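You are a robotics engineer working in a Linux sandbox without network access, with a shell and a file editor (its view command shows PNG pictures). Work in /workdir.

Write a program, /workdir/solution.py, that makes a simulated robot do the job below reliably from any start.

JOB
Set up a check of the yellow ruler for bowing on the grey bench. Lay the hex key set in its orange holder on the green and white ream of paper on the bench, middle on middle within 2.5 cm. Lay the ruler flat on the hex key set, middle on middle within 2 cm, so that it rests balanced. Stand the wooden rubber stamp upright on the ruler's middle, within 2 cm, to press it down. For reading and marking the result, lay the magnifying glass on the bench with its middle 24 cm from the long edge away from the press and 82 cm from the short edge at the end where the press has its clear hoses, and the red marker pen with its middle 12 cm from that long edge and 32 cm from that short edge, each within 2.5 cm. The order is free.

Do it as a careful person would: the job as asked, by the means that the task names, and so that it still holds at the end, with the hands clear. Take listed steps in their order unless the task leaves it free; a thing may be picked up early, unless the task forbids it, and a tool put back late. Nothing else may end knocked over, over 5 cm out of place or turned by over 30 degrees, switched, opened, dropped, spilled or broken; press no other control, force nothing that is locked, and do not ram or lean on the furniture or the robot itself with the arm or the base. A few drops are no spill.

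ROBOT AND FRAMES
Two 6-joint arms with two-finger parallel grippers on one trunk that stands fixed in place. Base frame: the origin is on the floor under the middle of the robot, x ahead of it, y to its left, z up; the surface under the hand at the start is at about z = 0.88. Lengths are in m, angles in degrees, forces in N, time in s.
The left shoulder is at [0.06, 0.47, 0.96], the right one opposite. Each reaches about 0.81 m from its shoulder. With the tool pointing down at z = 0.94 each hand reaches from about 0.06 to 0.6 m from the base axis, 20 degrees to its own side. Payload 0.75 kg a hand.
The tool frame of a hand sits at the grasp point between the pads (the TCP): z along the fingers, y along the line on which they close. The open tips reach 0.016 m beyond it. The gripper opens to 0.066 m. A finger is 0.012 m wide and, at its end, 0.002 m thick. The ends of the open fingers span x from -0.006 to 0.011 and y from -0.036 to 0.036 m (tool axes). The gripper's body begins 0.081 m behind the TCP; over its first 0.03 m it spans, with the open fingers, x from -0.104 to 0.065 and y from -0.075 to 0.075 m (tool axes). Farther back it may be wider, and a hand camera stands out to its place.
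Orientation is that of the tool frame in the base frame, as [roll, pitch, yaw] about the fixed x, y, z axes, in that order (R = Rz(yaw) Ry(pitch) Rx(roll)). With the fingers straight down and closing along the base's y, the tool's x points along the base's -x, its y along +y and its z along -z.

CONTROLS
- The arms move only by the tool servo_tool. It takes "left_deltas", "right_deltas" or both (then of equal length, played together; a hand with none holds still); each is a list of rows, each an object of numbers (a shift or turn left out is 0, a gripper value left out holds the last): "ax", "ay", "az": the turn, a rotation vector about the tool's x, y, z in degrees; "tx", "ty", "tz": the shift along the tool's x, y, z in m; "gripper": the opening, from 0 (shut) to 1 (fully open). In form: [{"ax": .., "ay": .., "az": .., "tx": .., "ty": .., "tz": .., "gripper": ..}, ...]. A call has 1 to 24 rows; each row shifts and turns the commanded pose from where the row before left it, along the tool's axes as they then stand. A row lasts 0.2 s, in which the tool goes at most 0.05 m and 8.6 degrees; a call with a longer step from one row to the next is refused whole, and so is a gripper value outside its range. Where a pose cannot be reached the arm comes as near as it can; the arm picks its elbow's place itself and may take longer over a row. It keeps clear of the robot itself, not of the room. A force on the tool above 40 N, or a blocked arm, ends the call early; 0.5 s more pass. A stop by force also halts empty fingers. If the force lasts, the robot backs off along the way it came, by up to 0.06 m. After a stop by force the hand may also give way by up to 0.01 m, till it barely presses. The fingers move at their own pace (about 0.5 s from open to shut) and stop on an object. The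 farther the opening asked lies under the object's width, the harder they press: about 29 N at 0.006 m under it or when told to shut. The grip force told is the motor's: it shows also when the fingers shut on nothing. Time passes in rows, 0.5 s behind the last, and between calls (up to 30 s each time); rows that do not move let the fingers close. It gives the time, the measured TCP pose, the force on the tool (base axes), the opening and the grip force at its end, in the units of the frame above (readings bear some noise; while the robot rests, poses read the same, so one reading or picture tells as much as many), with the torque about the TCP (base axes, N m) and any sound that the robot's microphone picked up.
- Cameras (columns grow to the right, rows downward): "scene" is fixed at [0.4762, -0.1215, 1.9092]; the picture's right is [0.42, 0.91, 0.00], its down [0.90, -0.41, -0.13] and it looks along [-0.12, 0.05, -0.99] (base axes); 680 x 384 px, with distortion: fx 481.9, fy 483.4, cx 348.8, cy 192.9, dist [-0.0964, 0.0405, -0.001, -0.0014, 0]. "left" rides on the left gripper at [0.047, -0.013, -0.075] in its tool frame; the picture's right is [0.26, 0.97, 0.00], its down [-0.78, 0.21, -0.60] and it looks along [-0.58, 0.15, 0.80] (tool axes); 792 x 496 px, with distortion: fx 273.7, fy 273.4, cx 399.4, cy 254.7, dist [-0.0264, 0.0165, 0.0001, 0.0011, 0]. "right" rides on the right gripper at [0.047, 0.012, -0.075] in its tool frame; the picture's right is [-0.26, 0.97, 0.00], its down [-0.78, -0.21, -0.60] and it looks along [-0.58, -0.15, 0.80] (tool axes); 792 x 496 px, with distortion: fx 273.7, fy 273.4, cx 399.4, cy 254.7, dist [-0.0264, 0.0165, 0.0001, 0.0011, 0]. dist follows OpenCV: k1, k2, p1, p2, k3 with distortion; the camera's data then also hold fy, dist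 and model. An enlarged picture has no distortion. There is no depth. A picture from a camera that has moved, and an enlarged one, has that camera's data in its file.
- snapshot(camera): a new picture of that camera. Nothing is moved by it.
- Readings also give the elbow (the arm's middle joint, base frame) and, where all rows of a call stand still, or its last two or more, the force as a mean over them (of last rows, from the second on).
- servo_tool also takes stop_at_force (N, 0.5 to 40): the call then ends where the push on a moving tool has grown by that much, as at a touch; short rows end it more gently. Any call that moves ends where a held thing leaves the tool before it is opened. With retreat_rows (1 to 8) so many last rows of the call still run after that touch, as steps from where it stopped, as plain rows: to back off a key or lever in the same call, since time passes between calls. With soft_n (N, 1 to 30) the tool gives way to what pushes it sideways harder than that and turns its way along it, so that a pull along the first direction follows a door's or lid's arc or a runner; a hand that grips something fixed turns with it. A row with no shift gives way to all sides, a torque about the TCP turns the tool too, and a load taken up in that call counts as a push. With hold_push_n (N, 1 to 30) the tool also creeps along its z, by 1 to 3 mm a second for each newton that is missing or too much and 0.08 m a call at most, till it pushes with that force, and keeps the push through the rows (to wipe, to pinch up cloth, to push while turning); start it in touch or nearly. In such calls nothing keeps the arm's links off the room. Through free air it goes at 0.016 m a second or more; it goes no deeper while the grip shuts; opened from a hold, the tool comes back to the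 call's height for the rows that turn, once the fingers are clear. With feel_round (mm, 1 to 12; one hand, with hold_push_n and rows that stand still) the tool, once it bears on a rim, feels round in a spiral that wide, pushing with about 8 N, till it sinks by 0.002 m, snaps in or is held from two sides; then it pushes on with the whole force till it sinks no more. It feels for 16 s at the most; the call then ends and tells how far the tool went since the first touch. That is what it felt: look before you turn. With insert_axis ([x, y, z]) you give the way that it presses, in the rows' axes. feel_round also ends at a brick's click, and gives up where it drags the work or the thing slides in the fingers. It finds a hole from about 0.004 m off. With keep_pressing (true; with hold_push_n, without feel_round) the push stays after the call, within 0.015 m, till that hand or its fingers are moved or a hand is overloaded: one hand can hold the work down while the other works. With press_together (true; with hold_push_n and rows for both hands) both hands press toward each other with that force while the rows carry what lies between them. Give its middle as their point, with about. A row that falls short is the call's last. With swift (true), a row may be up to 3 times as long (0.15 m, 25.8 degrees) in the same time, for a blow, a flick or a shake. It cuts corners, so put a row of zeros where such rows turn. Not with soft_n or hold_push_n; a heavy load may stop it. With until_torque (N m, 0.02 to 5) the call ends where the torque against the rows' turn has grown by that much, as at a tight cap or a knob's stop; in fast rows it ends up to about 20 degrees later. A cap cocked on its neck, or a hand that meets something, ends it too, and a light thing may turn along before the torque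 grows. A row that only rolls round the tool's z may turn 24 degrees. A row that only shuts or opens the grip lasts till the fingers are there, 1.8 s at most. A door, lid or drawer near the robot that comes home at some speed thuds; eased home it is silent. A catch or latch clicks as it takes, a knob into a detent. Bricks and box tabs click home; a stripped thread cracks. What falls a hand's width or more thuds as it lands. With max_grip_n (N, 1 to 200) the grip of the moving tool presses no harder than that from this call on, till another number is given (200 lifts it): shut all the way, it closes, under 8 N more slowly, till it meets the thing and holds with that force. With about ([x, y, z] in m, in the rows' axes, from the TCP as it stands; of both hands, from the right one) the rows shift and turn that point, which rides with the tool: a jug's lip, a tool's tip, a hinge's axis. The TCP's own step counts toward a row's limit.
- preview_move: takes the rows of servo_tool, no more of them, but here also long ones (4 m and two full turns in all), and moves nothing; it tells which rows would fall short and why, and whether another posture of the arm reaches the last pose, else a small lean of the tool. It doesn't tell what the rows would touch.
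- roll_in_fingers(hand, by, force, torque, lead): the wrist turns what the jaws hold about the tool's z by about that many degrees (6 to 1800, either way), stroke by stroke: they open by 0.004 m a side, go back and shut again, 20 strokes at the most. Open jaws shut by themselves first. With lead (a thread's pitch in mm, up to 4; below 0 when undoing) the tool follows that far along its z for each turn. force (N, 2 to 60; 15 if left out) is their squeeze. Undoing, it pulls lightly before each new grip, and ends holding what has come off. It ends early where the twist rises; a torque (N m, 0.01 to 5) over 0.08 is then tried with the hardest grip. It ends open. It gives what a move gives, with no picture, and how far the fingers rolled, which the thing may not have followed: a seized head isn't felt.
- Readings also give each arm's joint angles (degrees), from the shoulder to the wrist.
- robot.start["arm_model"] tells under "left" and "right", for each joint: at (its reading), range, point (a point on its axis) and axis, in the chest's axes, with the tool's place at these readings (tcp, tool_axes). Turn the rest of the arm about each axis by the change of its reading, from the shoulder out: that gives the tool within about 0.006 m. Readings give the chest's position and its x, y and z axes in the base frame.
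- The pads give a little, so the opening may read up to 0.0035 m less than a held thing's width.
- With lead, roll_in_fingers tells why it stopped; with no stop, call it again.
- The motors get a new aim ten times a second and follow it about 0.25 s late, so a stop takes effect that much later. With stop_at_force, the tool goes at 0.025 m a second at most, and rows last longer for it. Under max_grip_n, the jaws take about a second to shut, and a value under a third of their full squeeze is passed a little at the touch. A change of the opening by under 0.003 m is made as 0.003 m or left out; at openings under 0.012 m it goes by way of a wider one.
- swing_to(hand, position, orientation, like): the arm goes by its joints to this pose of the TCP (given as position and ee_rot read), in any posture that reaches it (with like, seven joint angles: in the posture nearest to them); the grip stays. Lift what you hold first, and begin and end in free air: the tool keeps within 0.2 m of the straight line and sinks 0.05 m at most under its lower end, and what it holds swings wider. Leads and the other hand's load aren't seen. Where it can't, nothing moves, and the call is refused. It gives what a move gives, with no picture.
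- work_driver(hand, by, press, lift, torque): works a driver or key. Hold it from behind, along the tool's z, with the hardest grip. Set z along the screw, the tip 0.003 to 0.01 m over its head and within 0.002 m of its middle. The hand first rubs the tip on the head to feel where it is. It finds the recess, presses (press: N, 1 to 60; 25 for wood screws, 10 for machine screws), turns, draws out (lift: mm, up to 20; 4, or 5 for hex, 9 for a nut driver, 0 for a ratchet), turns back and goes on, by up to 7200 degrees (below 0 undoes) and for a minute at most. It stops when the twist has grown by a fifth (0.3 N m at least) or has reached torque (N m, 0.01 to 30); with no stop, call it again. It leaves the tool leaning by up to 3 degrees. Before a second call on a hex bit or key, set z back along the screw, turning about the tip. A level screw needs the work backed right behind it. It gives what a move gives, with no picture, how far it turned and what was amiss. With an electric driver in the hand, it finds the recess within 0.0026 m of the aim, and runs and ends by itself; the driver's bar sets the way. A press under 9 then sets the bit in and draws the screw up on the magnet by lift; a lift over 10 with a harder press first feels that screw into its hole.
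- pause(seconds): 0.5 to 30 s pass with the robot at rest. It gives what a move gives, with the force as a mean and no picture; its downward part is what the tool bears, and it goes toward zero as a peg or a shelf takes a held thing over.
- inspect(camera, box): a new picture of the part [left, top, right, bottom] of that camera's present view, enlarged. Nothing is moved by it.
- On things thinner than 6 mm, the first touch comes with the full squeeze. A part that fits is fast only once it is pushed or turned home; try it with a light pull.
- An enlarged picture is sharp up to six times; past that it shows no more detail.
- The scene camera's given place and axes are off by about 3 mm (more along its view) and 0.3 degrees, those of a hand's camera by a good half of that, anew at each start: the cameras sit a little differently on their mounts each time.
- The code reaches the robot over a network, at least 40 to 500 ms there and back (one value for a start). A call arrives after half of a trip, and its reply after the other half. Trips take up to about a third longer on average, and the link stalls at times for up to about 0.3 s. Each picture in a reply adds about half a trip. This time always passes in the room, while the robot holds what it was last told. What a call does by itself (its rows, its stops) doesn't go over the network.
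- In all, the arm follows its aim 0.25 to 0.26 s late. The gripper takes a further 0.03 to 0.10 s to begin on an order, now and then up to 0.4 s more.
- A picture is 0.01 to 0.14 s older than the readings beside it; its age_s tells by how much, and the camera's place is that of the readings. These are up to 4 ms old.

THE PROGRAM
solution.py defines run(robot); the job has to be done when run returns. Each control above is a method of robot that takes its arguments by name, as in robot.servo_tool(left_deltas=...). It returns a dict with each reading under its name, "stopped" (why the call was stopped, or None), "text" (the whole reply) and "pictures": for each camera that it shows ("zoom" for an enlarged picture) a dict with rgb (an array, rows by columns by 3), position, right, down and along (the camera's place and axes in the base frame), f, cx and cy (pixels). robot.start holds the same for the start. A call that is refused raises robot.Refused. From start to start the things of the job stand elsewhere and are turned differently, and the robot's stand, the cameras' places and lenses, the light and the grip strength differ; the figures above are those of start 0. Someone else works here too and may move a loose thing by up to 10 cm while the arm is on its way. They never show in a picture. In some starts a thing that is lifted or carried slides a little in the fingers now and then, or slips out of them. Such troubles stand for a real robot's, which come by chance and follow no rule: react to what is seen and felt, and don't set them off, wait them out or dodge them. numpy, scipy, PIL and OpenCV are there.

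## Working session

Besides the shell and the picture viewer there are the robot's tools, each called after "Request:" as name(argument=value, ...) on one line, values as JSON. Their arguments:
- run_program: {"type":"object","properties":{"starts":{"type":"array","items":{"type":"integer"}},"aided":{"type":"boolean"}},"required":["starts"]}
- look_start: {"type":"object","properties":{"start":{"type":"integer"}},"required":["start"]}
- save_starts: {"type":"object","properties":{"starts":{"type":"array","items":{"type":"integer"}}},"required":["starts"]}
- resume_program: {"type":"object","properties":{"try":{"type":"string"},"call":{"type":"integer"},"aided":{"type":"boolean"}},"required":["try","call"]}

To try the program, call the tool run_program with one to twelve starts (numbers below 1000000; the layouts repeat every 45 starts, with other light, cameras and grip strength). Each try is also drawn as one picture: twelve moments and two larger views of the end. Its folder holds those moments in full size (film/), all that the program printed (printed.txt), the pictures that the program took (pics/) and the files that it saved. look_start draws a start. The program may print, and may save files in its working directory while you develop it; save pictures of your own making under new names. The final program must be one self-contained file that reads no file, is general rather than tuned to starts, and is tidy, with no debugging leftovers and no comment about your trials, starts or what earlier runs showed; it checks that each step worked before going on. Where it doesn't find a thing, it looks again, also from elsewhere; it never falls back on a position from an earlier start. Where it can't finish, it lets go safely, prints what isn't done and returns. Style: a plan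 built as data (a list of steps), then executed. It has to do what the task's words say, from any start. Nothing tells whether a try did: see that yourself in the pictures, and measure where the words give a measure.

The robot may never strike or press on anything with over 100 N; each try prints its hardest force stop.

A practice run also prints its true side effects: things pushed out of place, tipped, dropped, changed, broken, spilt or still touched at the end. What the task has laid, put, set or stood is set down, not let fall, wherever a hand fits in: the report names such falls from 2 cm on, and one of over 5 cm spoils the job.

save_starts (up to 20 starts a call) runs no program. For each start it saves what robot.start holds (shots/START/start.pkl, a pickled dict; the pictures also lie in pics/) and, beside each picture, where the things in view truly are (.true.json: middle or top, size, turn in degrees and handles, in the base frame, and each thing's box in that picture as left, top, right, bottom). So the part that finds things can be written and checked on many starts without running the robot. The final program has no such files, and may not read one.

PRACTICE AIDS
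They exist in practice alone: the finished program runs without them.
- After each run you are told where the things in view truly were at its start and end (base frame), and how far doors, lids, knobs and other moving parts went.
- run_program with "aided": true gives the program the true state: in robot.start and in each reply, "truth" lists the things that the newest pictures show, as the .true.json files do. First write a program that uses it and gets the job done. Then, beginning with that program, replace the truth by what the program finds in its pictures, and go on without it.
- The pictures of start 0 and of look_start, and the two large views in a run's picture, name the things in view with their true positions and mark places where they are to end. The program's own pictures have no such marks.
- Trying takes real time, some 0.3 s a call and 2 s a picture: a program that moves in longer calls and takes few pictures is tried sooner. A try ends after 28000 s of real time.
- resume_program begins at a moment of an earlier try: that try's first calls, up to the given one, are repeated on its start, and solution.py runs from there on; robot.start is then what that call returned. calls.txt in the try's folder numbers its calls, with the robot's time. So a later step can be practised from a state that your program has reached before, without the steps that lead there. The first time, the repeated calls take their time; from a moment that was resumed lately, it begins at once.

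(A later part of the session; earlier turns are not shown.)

View /workdir/pics/m0.png

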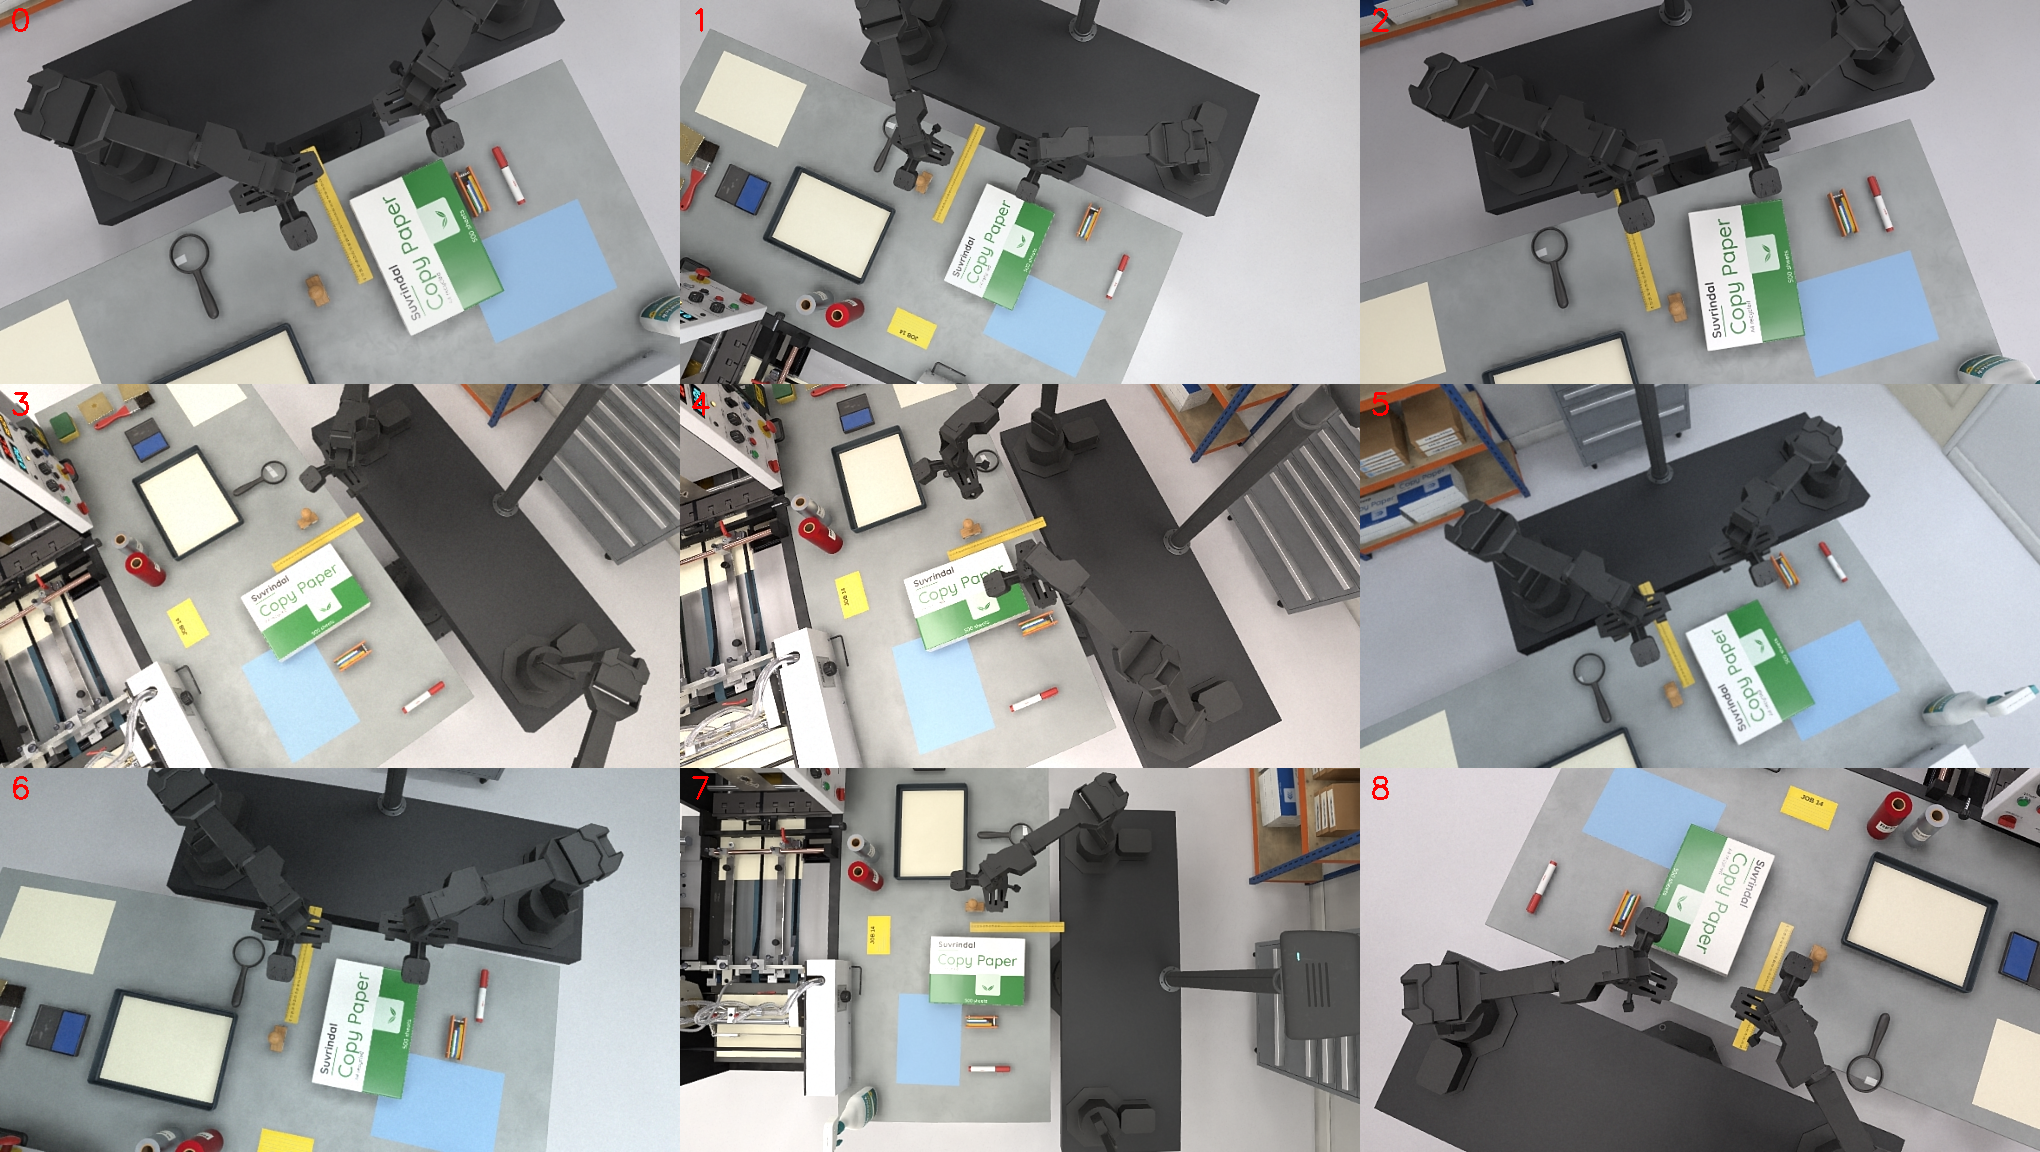

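View /workdir/pics/m1.png

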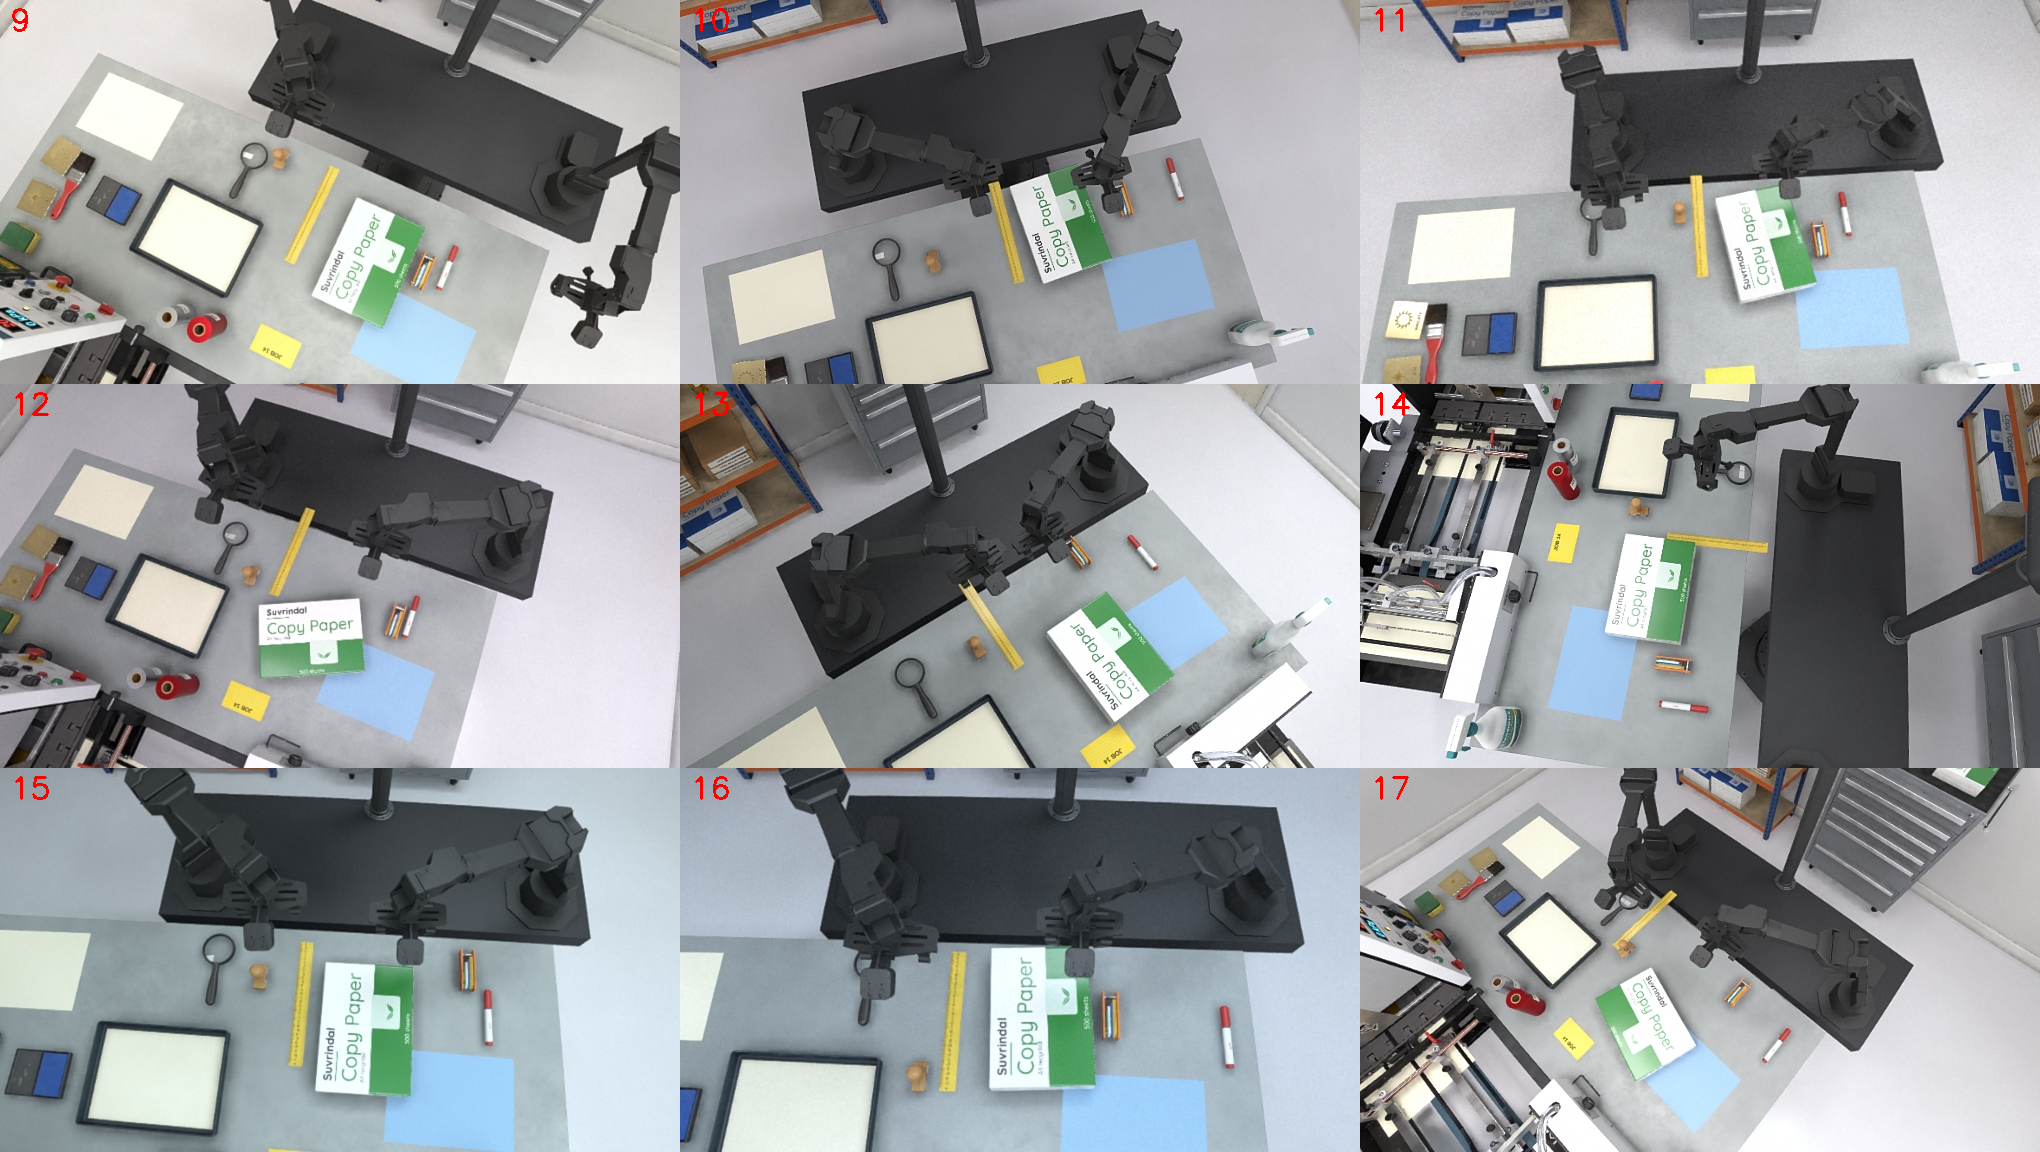

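View /workdir/pics/m2.png

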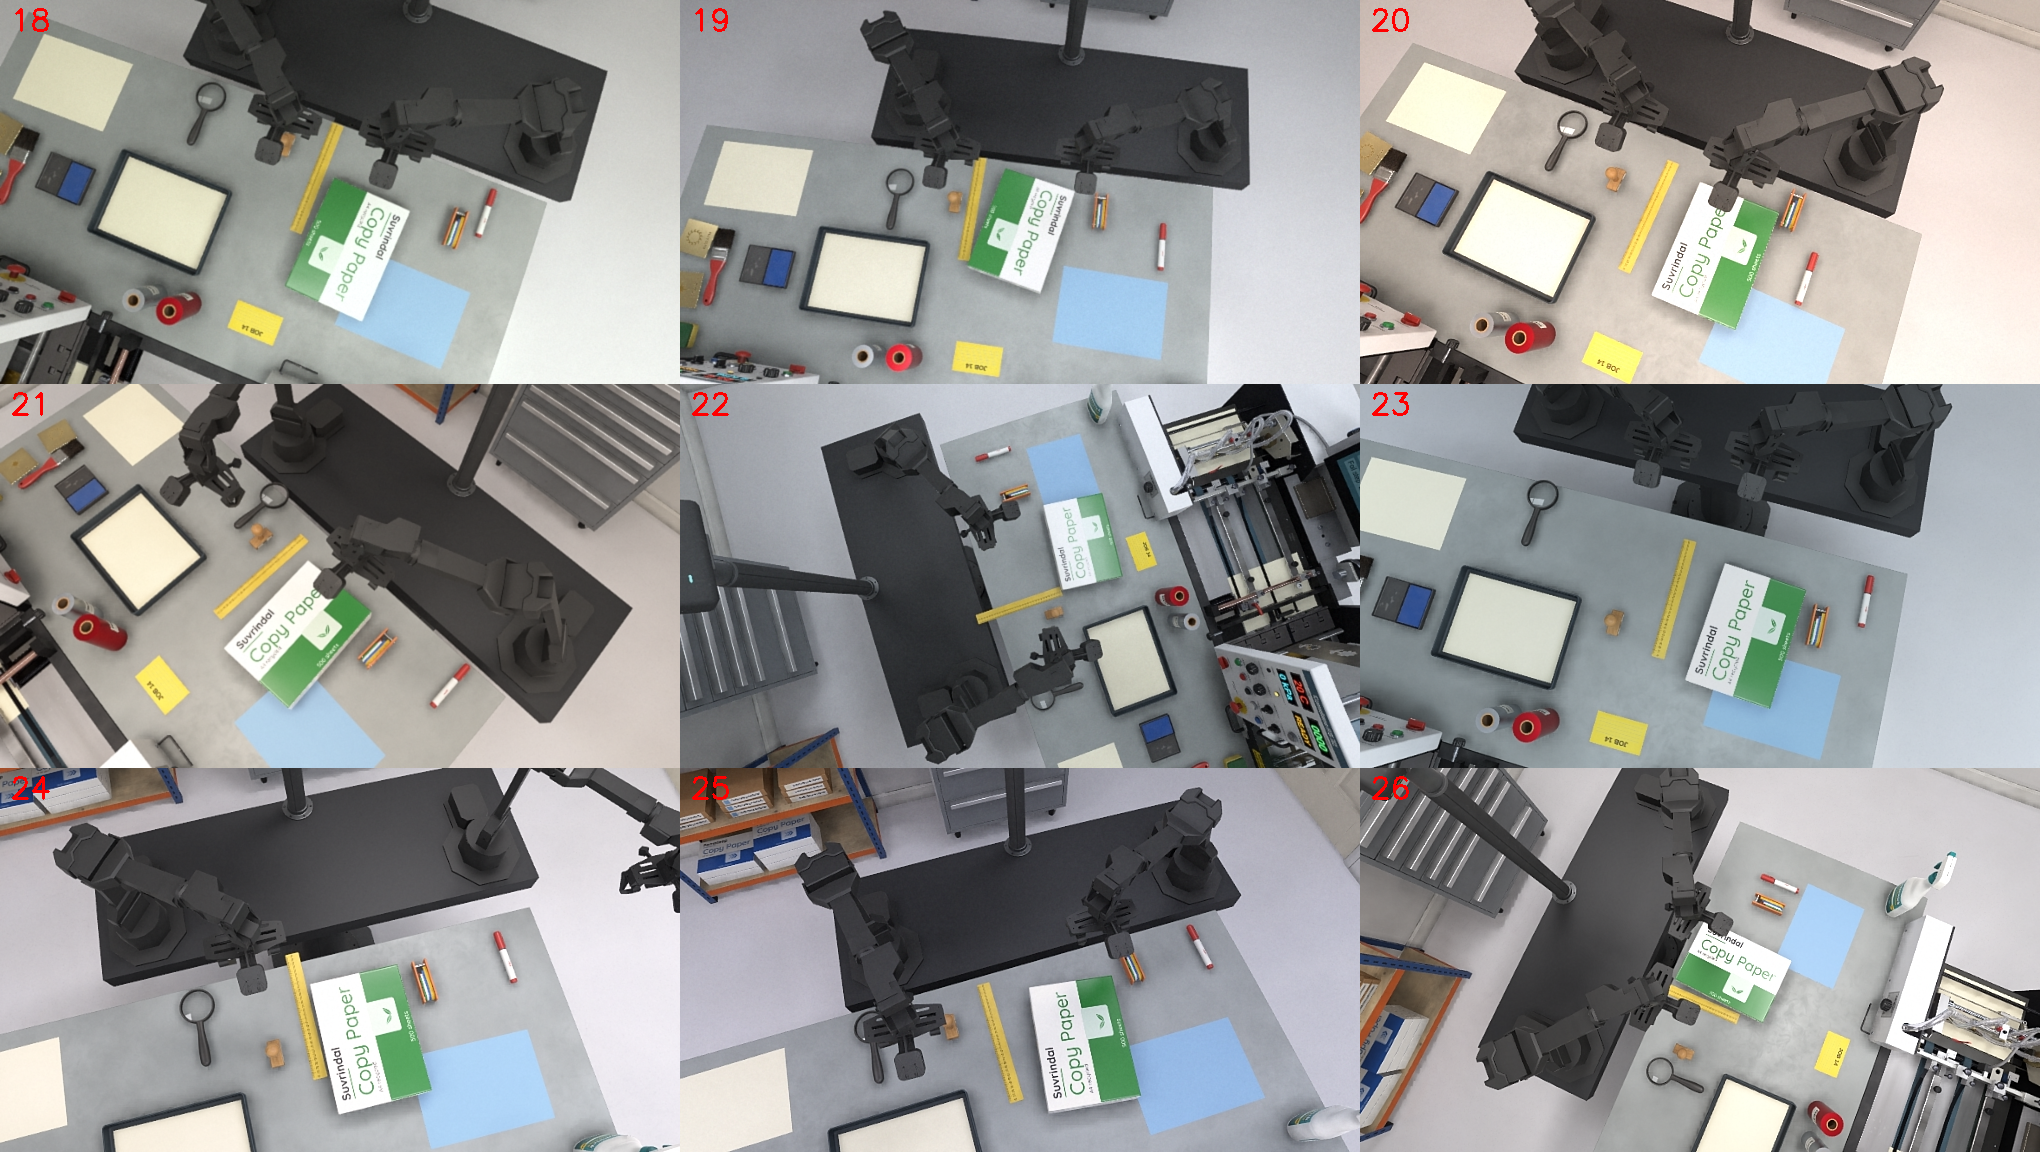

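Request:
save_starts(starts=[30,31,32,33,34])

```text
shots/30: start.pkl, pics/000_scene.true.json, pics/000_right.true.json, pics/000_left.true.json
shots/31: start.pkl, pics/000_scene.true.json, pics/000_right.true.json, pics/000_left.true.json
shots/32: start.pkl, pics/000_scene.true.json, pics/000_right.true.json, pics/000_left.true.json
shots/33: start.pkl, pics/000_scene.true.json, pics/000_right.true.json, pics/000_left.true.json
shots/34: start.pkl, pics/000_scene.true.json, pics/000_right.true.json, pics/000_left.true.json
```

```bash
cd /workdir; cat > solution.py <<'E'
import numpy as np, pickle, time
from scipy.spatial.transform import Rotation as Rot
LOG=[]
def rec(tag,r):
    LOG.append((tag,r))
    s=f"{tag}: t={r.get('t')} stop={r.get('stopped')} pics={list(r.get('pictures',{}))}"
    for h in ('left','right'):
        if h+'_position' in r: s+=f" | {h[0]} {r[h+'_position']} {r[h+'_ee_rot']} F{r[h+'_force']} w{r[h+'_width']}"
    print(s); return r
def tool(yaw,lean):
    return (Rot.from_euler('z',yaw,degrees=True)*Rot.from_euler('y',180-lean,degrees=True))
def eul(R): return [float(v) for v in R.as_euler('xyz',degrees=True)]
def proj(p,X):
    d=np.array(X)-p['position']; z=d@p['along']; x=d@p['right']/z; y=d@p['down']/z
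    k=p['dist']; r2=x*x+y*y; g=1+k[0]*r2+k[1]*r2*r2
    return p['cx']+p['f']*x*g, p['cy']+p['fy']*y*g
def run(robot):
    s=rec('start',robot.start)
    r=rec('zero',robot.servo_tool(right_deltas=[{}]))
    print(r['text']); print(r.keys())
    rec('zero',robot.servo_tool(right_deltas=[{}]))
    rec('zero',robot.servo_tool(right_deltas=[{}]))
    rec('up2cm',robot.servo_tool(right_deltas=[{'tz':-0.02}]))
    rec('pause',robot.pause(seconds=1))
    rec('dn2cm',robot.servo_tool(right_deltas=[{'tz':0.02}]))
    for i in range(5): rec('dn2mm',robot.servo_tool(right_deltas=[{'tz':0.002}]))
    r=rec('parkL',robot.swing_to(hand='left',position=[0.10,0.25,1.12],orientation=eul(tool(-60,0))))
    print(r['text'])
    rec('parkR',robot.swing_to(hand='right',position=[0.10,-0.25,1.12],orientation=eul(tool(60,0))))
    r=rec('scene',robot.snapshot(camera='scene'))
    print(r['text']); print(r.get('truth'))
    T={t['name']:t for t in r['truth']} if isinstance(r['truth'],list) else None
    p=r['pictures']['scene']
    for n,w in (('hex key set',57),('rubber stamp',57),('magnifying glass',100),('marker pen',70),('ruler',57)):
        u,v=proj(p,T[n]['centre'])
        z=rec('zoom '+n,robot.inspect(camera='scene',box=[int(u-w),int(v-w*.6),int(u+w),int(v+w*.6)]))
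        print({k:(v if k!='rgb' else v.shape) for k,v in z['pictures']['zoom'].items()})
    c=T['ruler']['centre']
    for lean,h in ((0,0.15),(0,0.05),(30,0.05),(45,0.05)):
        rec(f'ruler {lean} {h}',robot.swing_to(hand='right',position=[c[0],c[1],0.88+h+0.02],orientation=eul(tool(0,lean))))
        rec('pic',robot.snapshot(camera='right'))
    c=T['rubber stamp']['centre']
    rec('stamp',robot.swing_to(hand='right',position=[c[0]-0.05,c[1],1.03],orientation=eul(tool(0,20))))
    rec('pic',robot.snapshot(camera='right'))
    rec('stamp',robot.swing_to(hand='right',position=[c[0],c[1]-0.1,1.0],orientation=eul(tool(70,30))))
    rec('pic',robot.snapshot(camera='right'))
    rec('pic',robot.inspect(camera='right',box=[250,150,550,400]))
    c=T['hex key set']['centre']
    rec('hex',robot.swing_to(hand='left',position=[c[0]-0.03,c[1],1.05],orientation=eul(tool(0,20))))
    rec('pic',robot.snapshot(camera='left'))
    rec('hex',robot.swing_to(hand='left',position=[c[0]-0.03,c[1]+0.08,0.99],orientation=eul(tool(-70,30))))
    rec('pic',robot.snapshot(camera='left'))
    rec('pic',robot.inspect(camera='left',box=[250,150,550,400]))
    rec('scene',robot.snapshot(camera='scene'))
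    pickle.dump(LOG,open('log.pkl','wb'))
E
```

```text
(no output)
```

Request:
run_program(starts=[0], aided=true)

```text
start 0: the program ran to its end; ended at 31 s after 38 calls; force stops 0; side effects: none; picture: runs/005_start0/film.png
truly, at the start (base frame, m): hex key set middle [0.459, 0.183, 0.894], turned 180.0 degrees; ream of paper middle [0.52, 0.04, 0.906], turned 180.0 degrees; ruler middle [0.381, -0.101, 0.881], turned 180.0 degrees; rubber stamp middle [0.512, -0.202, 0.919], turned 180.0 degrees; magnifying glass middle [0.383, -0.42, 0.889], turned 180.0 degrees; layout bench top [0.62, -0.28, 0.88], turned 180.0 degrees; marker pen middle [0.46, 0.276, 0.889], turned 180.0 degrees
truly, at the end (base frame, m): hex key set middle [0.459, 0.183, 0.894], turned 180.0 degrees; ream of paper middle [0.52, 0.04, 0.906], turned 180.0 degrees; ruler middle [0.381, -0.101, 0.881], turned 180.0 degrees; rubber stamp middle [0.512, -0.202, 0.919], turned 180.0 degrees; magnifying glass middle [0.383, -0.42, 0.889], turned 180.0 degrees; layout bench top [0.62, -0.28, 0.88], turned 180.0 degrees; marker pen middle [0.46, 0.276, 0.889], turned 180.0 degrees; finished work tray middle [0.665, -0.445, 0.895], turned -90.0 degrees; gold flower proof card middle [0.665, -0.445, 0.884], its own corners [[0.56, -0.297, 0.884], [0.56, -0.594, 0.884], [0.77, -0.594, 0.884], [0.77, -0.297, 0.884]], 100% lying open; blank blue card middle [0.67, 0.245, 0.88], its own corners [[0.57, 0.397, 0.88], [0.56, 0.1, 0.88], [0.77, 0.093, 0.88], [0.78, 0.389, 0.88]], 100% lying open; red foil roll middle [0.86, -0.28, 0.942], turned -80.0 degrees; silver foil roll middle [0.87, -0.37, 0.942], turned -100.0 degrees; index card middle [0.84, -0.1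, 0.881], turned -90.0 degrees
None stop=None pics=['zoom']
{'position': array([ 0.4762, -0.1215,  1.9092]), 'right': array([0.4151, 0.9098, 0.    ]), 'down': array([ 0.9019, -0.4116, -0.131 ]), 'along': array([-0.1192,  0.0544, -0.9914]), 'f': 2163.1, 'cx': -406.7, 'cy': 287.6, 'age_s': 0.076, 'rgb': (385, 680, 3)}
zoom ruler: t=None stop=None pics=['zoom']
{'position': array([ 0.4762, -0.1215,  1.9092]), 'right': array([0.4151, 0.9098, 0.    ]), 'down': array([ 0.9019, -0.4116, -0.131 ]), 'along': array([-0.1192,  0.0544, -0.9914]), 'f': 2689.5, 'cx': 394.8, 'cy': 88.3, 'age_s': 0.038, 'rgb': (385, 680, 3)}
ruler 0 0.15: t=16.6 stop=None pics=[] | l [0.101, 0.2464, 1.115] [179.5, -1.2, 120.4] F[3.4, -10.4, 5.2] w0.066 | r [0.3793, -0.1022, 1.0427] [-179.0, -0.8, -179.5] F[-15.8, -18.8, -10.2] w0.066
pic: t=None stop=None pics=['right']
ruler 0 0.05: t=18.1 stop=None pics=[] | l [0.1009, 0.2466, 1.1149] [179.5, -1.2, 120.4] F[2.1, -8.5, 4.2] w0.066 | r [0.3805, -0.101, 0.9451] [-179.2, -0.6, -179.6] F[4.9, 6.8, 5.5] w0.066
pic: t=None stop=None pics=['right']
ruler 30 0.05: t=19.8 stop=None pics=[] | l [0.1008, 0.2468, 1.1149] [179.5, -1.2, 120.4] F[1.9, -8.1, 2.7] w0.066 | r [0.3815, -0.1038, 0.9312] [-177.7, 28.3, -179.3] F[10.2, 15.0, 0.7] w0.0659
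pic: t=None stop=None pics=['right']
ruler 45 0.05: t=21.3 stop=None pics=[] | l [0.1007, 0.2468, 1.1147] [179.5, -1.2, 120.4] F[2.5, -7.5, 2.3] w0.066 | r [0.3805, -0.1027, 0.9322] [-177.1, 43.4, -178.3] F[7.4, 15.8, -2.3] w0.066
pic: t=None stop=None pics=['right']
stamp: t=23.2 stop=None pics=[] | l [0.1006, 0.2469, 1.1147] [179.5, -1.2, 120.3] F[2.0, -7.9, 2.7] w0.066 | r [0.4614, -0.2013, 1.0059] [-178.0, 17.9, -179.3] F[-1.3, -0.8, -9.0] w0.066
pic: t=None stop=None pics=['right']
stamp: t=25.7 stop=None pics=[] | l [0.1006, 0.2472, 1.1147] [179.5, -1.2, 120.3] F[0.6, -7.6, 1.6] w0.066 | r [0.512, -0.3018, 0.9912] [178.9, 29.1, -110.2] F[9.7, 2.7, 5.1] w0.066
pic: t=None stop=None pics=['right']
pic: t=None stop=None pics=['zoom']
hex: t=27.8 stop=None pics=[] | l [0.424, 0.1843, 1.0435] [179.0, 18.7, 179.5] F[-13.1, 11.1, -6.6] w0.066 | r [0.5119, -0.302, 0.9909] [178.8, 29.2, -110.3] F[7.5, 1.7, 4.2] w0.066
pic: t=None stop=None pics=['left']
hex: t=30.3 stop=None pics=[] | l [0.4294, 0.2626, 0.9751] [-178.3, 28.4, 110.8] F[15.8, -6.7, 1.3] w0.066 | r [0.5118, -0.3019, 0.9903] [178.7, 29.1, -110.4] F[5.9, 0.4, 3.1] w0.066
pic: t=None stop=None pics=['left']
pic: t=None stop=None pics=['zoom']
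scene: t=None stop=None pics=['scene']
```

```bash
cd /workdir; ls runs/005_start0 runs/005_start0/pics | head -70; grep -v "^\[{" runs/005_start0/printed.txt | cut -c1-260 | head -90
```

```text
runs/005_start0:
calls.txt
film
film.png
log.pkl
pics
printed.txt
solution.py

runs/005_start0/pics:
000_left.json
000_left.png
000_right.json
000_right.png
000_scene.json
000_scene.png
016_scene.json
016_scene.png
017_zoom.json
017_zoom.png
018_zoom.json
018_zoom.png
019_zoom.json
019_zoom.png
020_zoom.json
020_zoom.png
021_zoom.json
021_zoom.png
023_right.json
023_right.png
025_right.json
025_right.png
028_right.json
028_right.png
030_right.json
030_right.png
032_right.json
032_right.png
035_right.json
035_right.png
036_zoom.json
036_zoom.png
038_left.json
038_left.png
040_left.json
040_left.png
041_zoom.json
041_zoom.png
042_scene.json
042_scene.png
start: t=0.0 stop=None pics=['scene', 'right', 'left'] | l [0.2767, 0.0863, 1.0804] [179.5, -0.4, 179.8] F[0.6, -0.2, -0.3] w0.066 | r [0.3127, -0.1667, 1.0592] [-179.4, -0.4, 180.0] F[0.4, 0.1, 1.1] w0.066
zero: t=0.8 stop=None pics=[] | l [0.2768, 0.0865, 1.0804] [179.4, -0.4, 179.8] F[-1.0, 2.5, -2.7] w0.066 | r [0.3131, -0.1669, 1.0592] [-179.3, -0.3, -180.0] F[0.3, -0.9, -0.6] w0.066
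t: 0.8
left_position: [0.2768, 0.0865, 1.0804]
left_ee_rot: [179.4, -0.4, 179.8]
left_force: [-1.0, 2.5, -2.7]
left_mean force: [-0.93, 1.67, -2.02]
left_torque: [-0.31, -0.09, -0.08]
left_width: 0.066
left_grasp_force: 0.2
left_joint angles: [60.5, 17.6, 0.0, 62.4, 0.1, 100.7, 60.3]
left_elbow: [0.133, 0.3419, 1.2279]
right_position: [0.3131, -0.1669, 1.0592]
right_ee_rot: [-179.3, -0.3, -180.0]
right_force: [0.3, -0.9, -0.6]
right_mean force: [0.34, -0.59, -0.25]
right_torque: [0.08, 0.11, 0.07]
right_width: 0.066
right_grasp_force: 0.1
right_joint angles: [50.2, 7.4, 0.0, 80.9, -0.2, 92.4, 50.2]
right_elbow: [0.122, -0.3949, 1.2502]
right joints allow a turn about the tool's z of: [120.0, -220.0]
chest position: [0.0, -0.0, 0.9599]
chest axes: [[1.0, 0.0, 0.0], [0.0, 1.0, 0.0], [0.0, 0.0, 1.0]]
dict_keys(['stopped', 'text', 't', 'left_position', 'left_ee_rot', 'left_force', 'left_mean force', 'left_torque', 'left_width', 'left_grasp_force', 'left_joint angles', 'left_elbow', 'right_position', 'right_ee_rot', 'right_force', 'right_mean force', 'right_
zero: t=1.7 stop=None pics=[] | l [0.2768, 0.0865, 1.0804] [179.4, -0.4, 179.8] F[-1.0, 2.7, -1.6] w0.066 | r [0.3131, -0.1668, 1.0592] [-179.3, -0.3, -180.0] F[0.0, -1.6, 0.6] w0.066
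zero: t=2.5 stop=None pics=[] | l [0.2767, 0.0865, 1.0805] [179.4, -0.4, 179.8] F[-0.9, 2.0, -2.2] w0.066 | r [0.3131, -0.1668, 1.0592] [-179.3, -0.3, -180.0] F[1.2, -0.2, 0.5] w0.066
up2cm: t=3.4 stop=None pics=[] | l [0.2767, 0.0865, 1.0805] [179.4, -0.4, 179.8] F[-1.5, 2.4, -2.0] w0.066 | r [0.312, -0.1678, 1.0762] [-179.2, -0.3, 180.0] F[-7.6, -9.5, -10.6] w0.066
pause: t=5.1 stop=None pics=[] | l [0.2767, 0.0865, 1.0806] [179.4, -0.3, 179.8] F[-0.3, 3.0, -1.9] w0.066 | r [0.3124, -0.1677, 1.0771] [-179.2, -0.3, 180.0] F[-8.0, -9.7, -8.6] w0.066
dn2cm: t=5.9 stop=None pics=[] | l [0.2767, 0.0865, 1.0806] [179.4, -0.3, 179.8] F[-1.6, 1.8, -1.7] w0.066 | r [0.3129, -0.1659, 1.0618] [-179.5, -0.2, -180.0] F[4.7, 6.6, 6.2] w0.066
dn2mm: t=6.8 stop=None pics=[] | l [0.2767, 0.0865, 1.0806] [179.4, -0.3, 179.8] F[-1.4, 1.5, -1.4] w0.066 | r [0.3132, -0.1658, 1.0602] [-179.5, -0.2, -180.0] F[5.4, 5.6, 7.5] w0.066
dn2mm: t=7.6 stop=None pics=[] | l [0.2767, 0.0865, 1.0807] [179.4, -0.3, 179.8] F[-1.4, 1.0, -3.3] w0.066 | r [0.313, -0.1659, 1.0564] [-179.4, -0.3, -180.0] F[5.1, 6.4, 7.5] w0.066
dn2mm: t=8.5 stop=None pics=[] | l [0.2767, 0.0865, 1.0807] [179.4, -0.3, 179.8] F[-1.1, 2.3, -2.0] w0.066 | r [0.3132, -0.1654, 1.0554] [-179.6, -0.1, -180.0] F[4.1, 6.7, 7.1] w0.066
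dn2mm: t=9.4 stop=None pics=[] | l [0.2767, 0.0865, 1.0807] [179.4, -0.3, 179.8] F[-0.6, 1.5, -1.3] w0.066 | r [0.3132, -0.1655, 1.0523] [-179.5, -0.2, -180.0] F[5.9, 7.5, 7.1] w0.066
dn2mm: t=10.2 stop=None pics=[] | l [0.2767, 0.0865, 1.0807] [179.4, -0.3, 179.8] F[-1.4, 1.3, -1.8] w0.066 | r [0.3132, -0.1655, 1.0511] [-179.6, -0.2, -180.0] F[5.7, 6.7, 8.3] w0.066
parkL: t=11.9 stop=None pics=[] | l [0.1014, 0.2451, 1.1156] [179.6, -1.0, 120.5] F[3.1, -11.6, 7.8] w0.066 | r [0.3131, -0.166, 1.05] [-179.5, -0.3, -180.0] F[3.6, 5.9, 6.3] w0.066
t: 11.9
left_position: [0.1014, 0.2451, 1.1156]
left_ee_rot: [179.6, -1.0, 120.5]
left_force: [3.1, -11.6, 7.8]
left_torque: [-0.39, 0.1, 0.03]
left_width: 0.066
left_grasp_force: 0.0
left_joint angles: [79.5, -22.9, 0.0, 102.2, 0.0, 101.9, 20.0]
left_elbow: [0.0492, 0.531, 1.259]
right_position: [0.3131, -0.166, 1.05]
right_ee_rot: [-179.5, -0.3, -180.0]
right_force: [3.6, 5.9, 6.3]
right_torque: [-0.33, 0.21, -0.01]
right_width: 0.066
right_grasp_force: 0.0
right_joint angles: [50.3, 7.4, 0.0, 82.6, -0.1, 90.6, 50.2]
right_elbow: [0.122, -0.3949, 1.2502]
chest position: [0.0, -0.0, 0.9599]
chest axes: [[1.0, 0.0, 0.0], [0.0, 1.0, 0.0], [0.0, 0.0, 1.0]]
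parkR: t=13.3 stop=None pics=[] | l [0.1012, 0.2456, 1.1152] [179.6, -1.1, 120.4] F[3.4, -10.1, 6.7] w0.066 | r [0.1024, -0.2454, 1.1162] [-179.8, -0.8, -120.8] F[3.1, 10.3, 6.8] w0.066
scene: t=None stop=None pics=['scene']
taken
zoom hex key set: t=None stop=None pics=['zoom']
{'position': array([ 0.4762, -0.1215,  1.9092]), 'right': array([0.4151, 0.9098, 0.    ]), 'down': array([ 0.9019, -0.4116, -0.131 ]), 'along': array([-0.1192,  0.0544, -0.9914]), 'f': 2696.3, 'cx': -369.0, 'cy': 214.0, 'age_s': 0.101, 'rgb': (385, 680, 3)}
zoom rubber stamp: t=None stop=None pics=['zoom']
{'position': array([ 0.4762, -0.1215,  1.9092]), 'right': array([0.4151, 0.9098, 0.    ]), 'down': array([ 0.9019, -0.4116, -0.131 ]), 'along': array([-0.1192,  0.0544, -0.9914]), 'f': 2686.2, 'cx': 502.0, 'cy': -345.7, 'age_s': 0.073, 'rgb': (385, 680, 3)}
zoom magnifying glass: t=None stop=None pics=['zoom']
{'position': array([ 0.4762, -0.1215,  1.9092]), 'right': array([0.4151, 0.9098, 0.    ]), 'down': array([ 0.9019, -0.4116, -0.131 ]), 'along': array([-0.1192,  0.0544, -0.9914]), 'f': 1495.7, 'cx': 809.8, 'cy': -65.5, 'age_s': 0.103, 'rgb': (385, 680, 3)}
zoom marker pen: t=None stop=None pics=['zoom']
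{'position': array([ 0.4762, -0.1215,  1.9092]), 'right': array([0.4151, 0.9098, 0.    ]), 'down': array([ 0.9019, -0.4116, -0.131 ]), 'along': array([-0.1192,  0.0544, -0.9914]), 'f': 2163.1, 'cx': -406.7, 'cy': 287.6, 'age_s': 0.076, 'rgb': (385, 680, 3)}
zoom ruler: t=None stop=None pics=['zoom']
{'position': array([ 0.4762, -0.1215,  1.9092]), 'right': array([0.4151, 0.9098, 0.    ]), 'down': array([ 0.9019, -0.4116, -0.131 ]), 'along': array([-0.1192,  0.0544, -0.9914]), 'f': 2689.5, 'cx': 394.8, 'cy': 88.3, 'age_s': 0.038, 'rgb': (385, 680, 3)}
ruler 0 0.15: t=16.6 stop=None pics=[] | l [0.101, 0.2464, 1.115] [179.5, -1.2, 120.4] F[3.4, -10.4, 5.2] w0.066 | r [0.3793, -0.1022, 1.0427] [-179.0, -0.8, -179.5] F[-15.8, -18.8, -10.2] w0.066
pic: t=None stop=None pics=['right']
ruler 0 0.05: t=18.1 stop=None pics=[] | l [0.1009, 0.2466, 1.1149] [179.5, -1.2, 120.4] F[2.1, -8.5, 4.2] w0.066 | r [0.3805, -0.101, 0.9451] [-179.2, -0.6, -179.6] F[4.9, 6.8, 5.5] w0.066
pic: t=None stop=None pics=['right']
ruler 30 0.05: t=19.8 stop=None pics=[] | l [0.1008, 0.2468, 1.1149] [179.5, -1.2, 120.4] F[1.9, -8.1, 2.7] w0.066 | r [0.3815, -0.1038, 0.9312] [-177.7, 28.3, -179.3] F[10.2, 15.0, 0.7] w0.0659
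pic: t=None stop=None pics=['right']
ruler 45 0.05: t=21.3 stop=None pics=[] | l [0.1007, 0.2468, 1.1147] [179.5, -1.2, 120.4] F[2.5, -7.5, 2.3] w0.066 | r [0.3805, -0.1027, 0.9322] [-177.1, 43.4, -178.3] F[7.4, 15.8, -2.3] w0.066
pic: t=None stop=None pics=['right']
stamp: t=23.2 stop=None pics=[] | l [0.1006, 0.2469, 1.1147] [179.5, -1.2, 120.3] F[2.0, -7.9, 2.7] w0.066 | r [0.4614, -0.2013, 1.0059] [-178.0, 17.9, -179.3] F[-1.3, -0.8, -9.0] w0.066
pic: t=None stop=None pics=['right']
stamp: t=25.7 stop=None pics=[] | l [0.1006, 0.2472, 1.1147] [179.5, -1.2, 120.3] F[0.6, -7.6, 1.6] w0.066 | r [0.512, -0.3018, 0.9912] [178.9, 29.1, -110.2] F[9.7, 2.7, 5.1] w0.066
pic: t=None stop=None pics=['right']
pic: t=None stop=None pics=['zoom']
hex: t=27.8 stop=None pics=[] | l [0.424, 0.1843, 1.0435] [179.0, 18.7, 179.5] F[-13.1, 11.1, -6.6] w0.066 | r [0.5119, -0.302, 0.9909] [178.8, 29.2, -110.3] F[7.5, 1.7, 4.2] w0.066
pic: t=None stop=None pics=['left']
hex: t=30.3 stop=None pics=[] | l [0.4294, 0.2626, 0.9751] [-178.3, 28.4, 110.8] F[15.8, -6.7, 1.3] w0.066 | r [0.5118, -0.3019, 0.9903] [178.7, 29.1, -110.4] F[5.9, 0.4, 3.1] w0.066
pic: t=None stop=None pics=['left']
pic: t=None stop=None pics=['zoom']
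scene: t=None stop=None pics=['scene']
```

```bash
cd /workdir; cat > mont.py <<'E'
import sys,cv2,numpy as np
def mont(ims,out,cols=2,w=None):
    ims=[cv2.imread(i) if isinstance(i,str) else i for i in ims]
    w=w or max(i.shape[1] for i in ims)
    ims=[cv2.resize(i,(w,int(i.shape[0]*w/i.shape[1])),interpolation=cv2.INTER_AREA) for i in ims]
    h=max(i.shape[0] for i in ims)
    ims=[cv2.copyMakeBorder(i,0,h-i.shape[0]+2,0,2,0) for i in ims]
    while len(ims)%cols: ims.append(ims[0]*0)
    cv2.imwrite(out,np.vstack([np.hstack(ims[i:i+cols]) for i in range(0,len(ims),cols)]))
if __name__=='__main__':
    mont(sys.argv[4:],sys.argv[1],int(sys.argv[2]),int(sys.argv[3]))
E
P=runs/005_start0/pics; python3 mont.py pics/a.png 2 680 $P/016_scene.png $P/017_zoom.png $P/018_zoom.png $P/019_zoom.png $P/020_zoom.png $P/021_zoom.png;  python3 mont.py pics/b.png 3 640 $P/023_right.png $P/025_right.png $P/028_right.png $P/030_right.png $P/032_right.png $P/035_right.png $P/036_zoom.png $P/038_left.png $P/041_zoom.png
```

```text
(no output)
```

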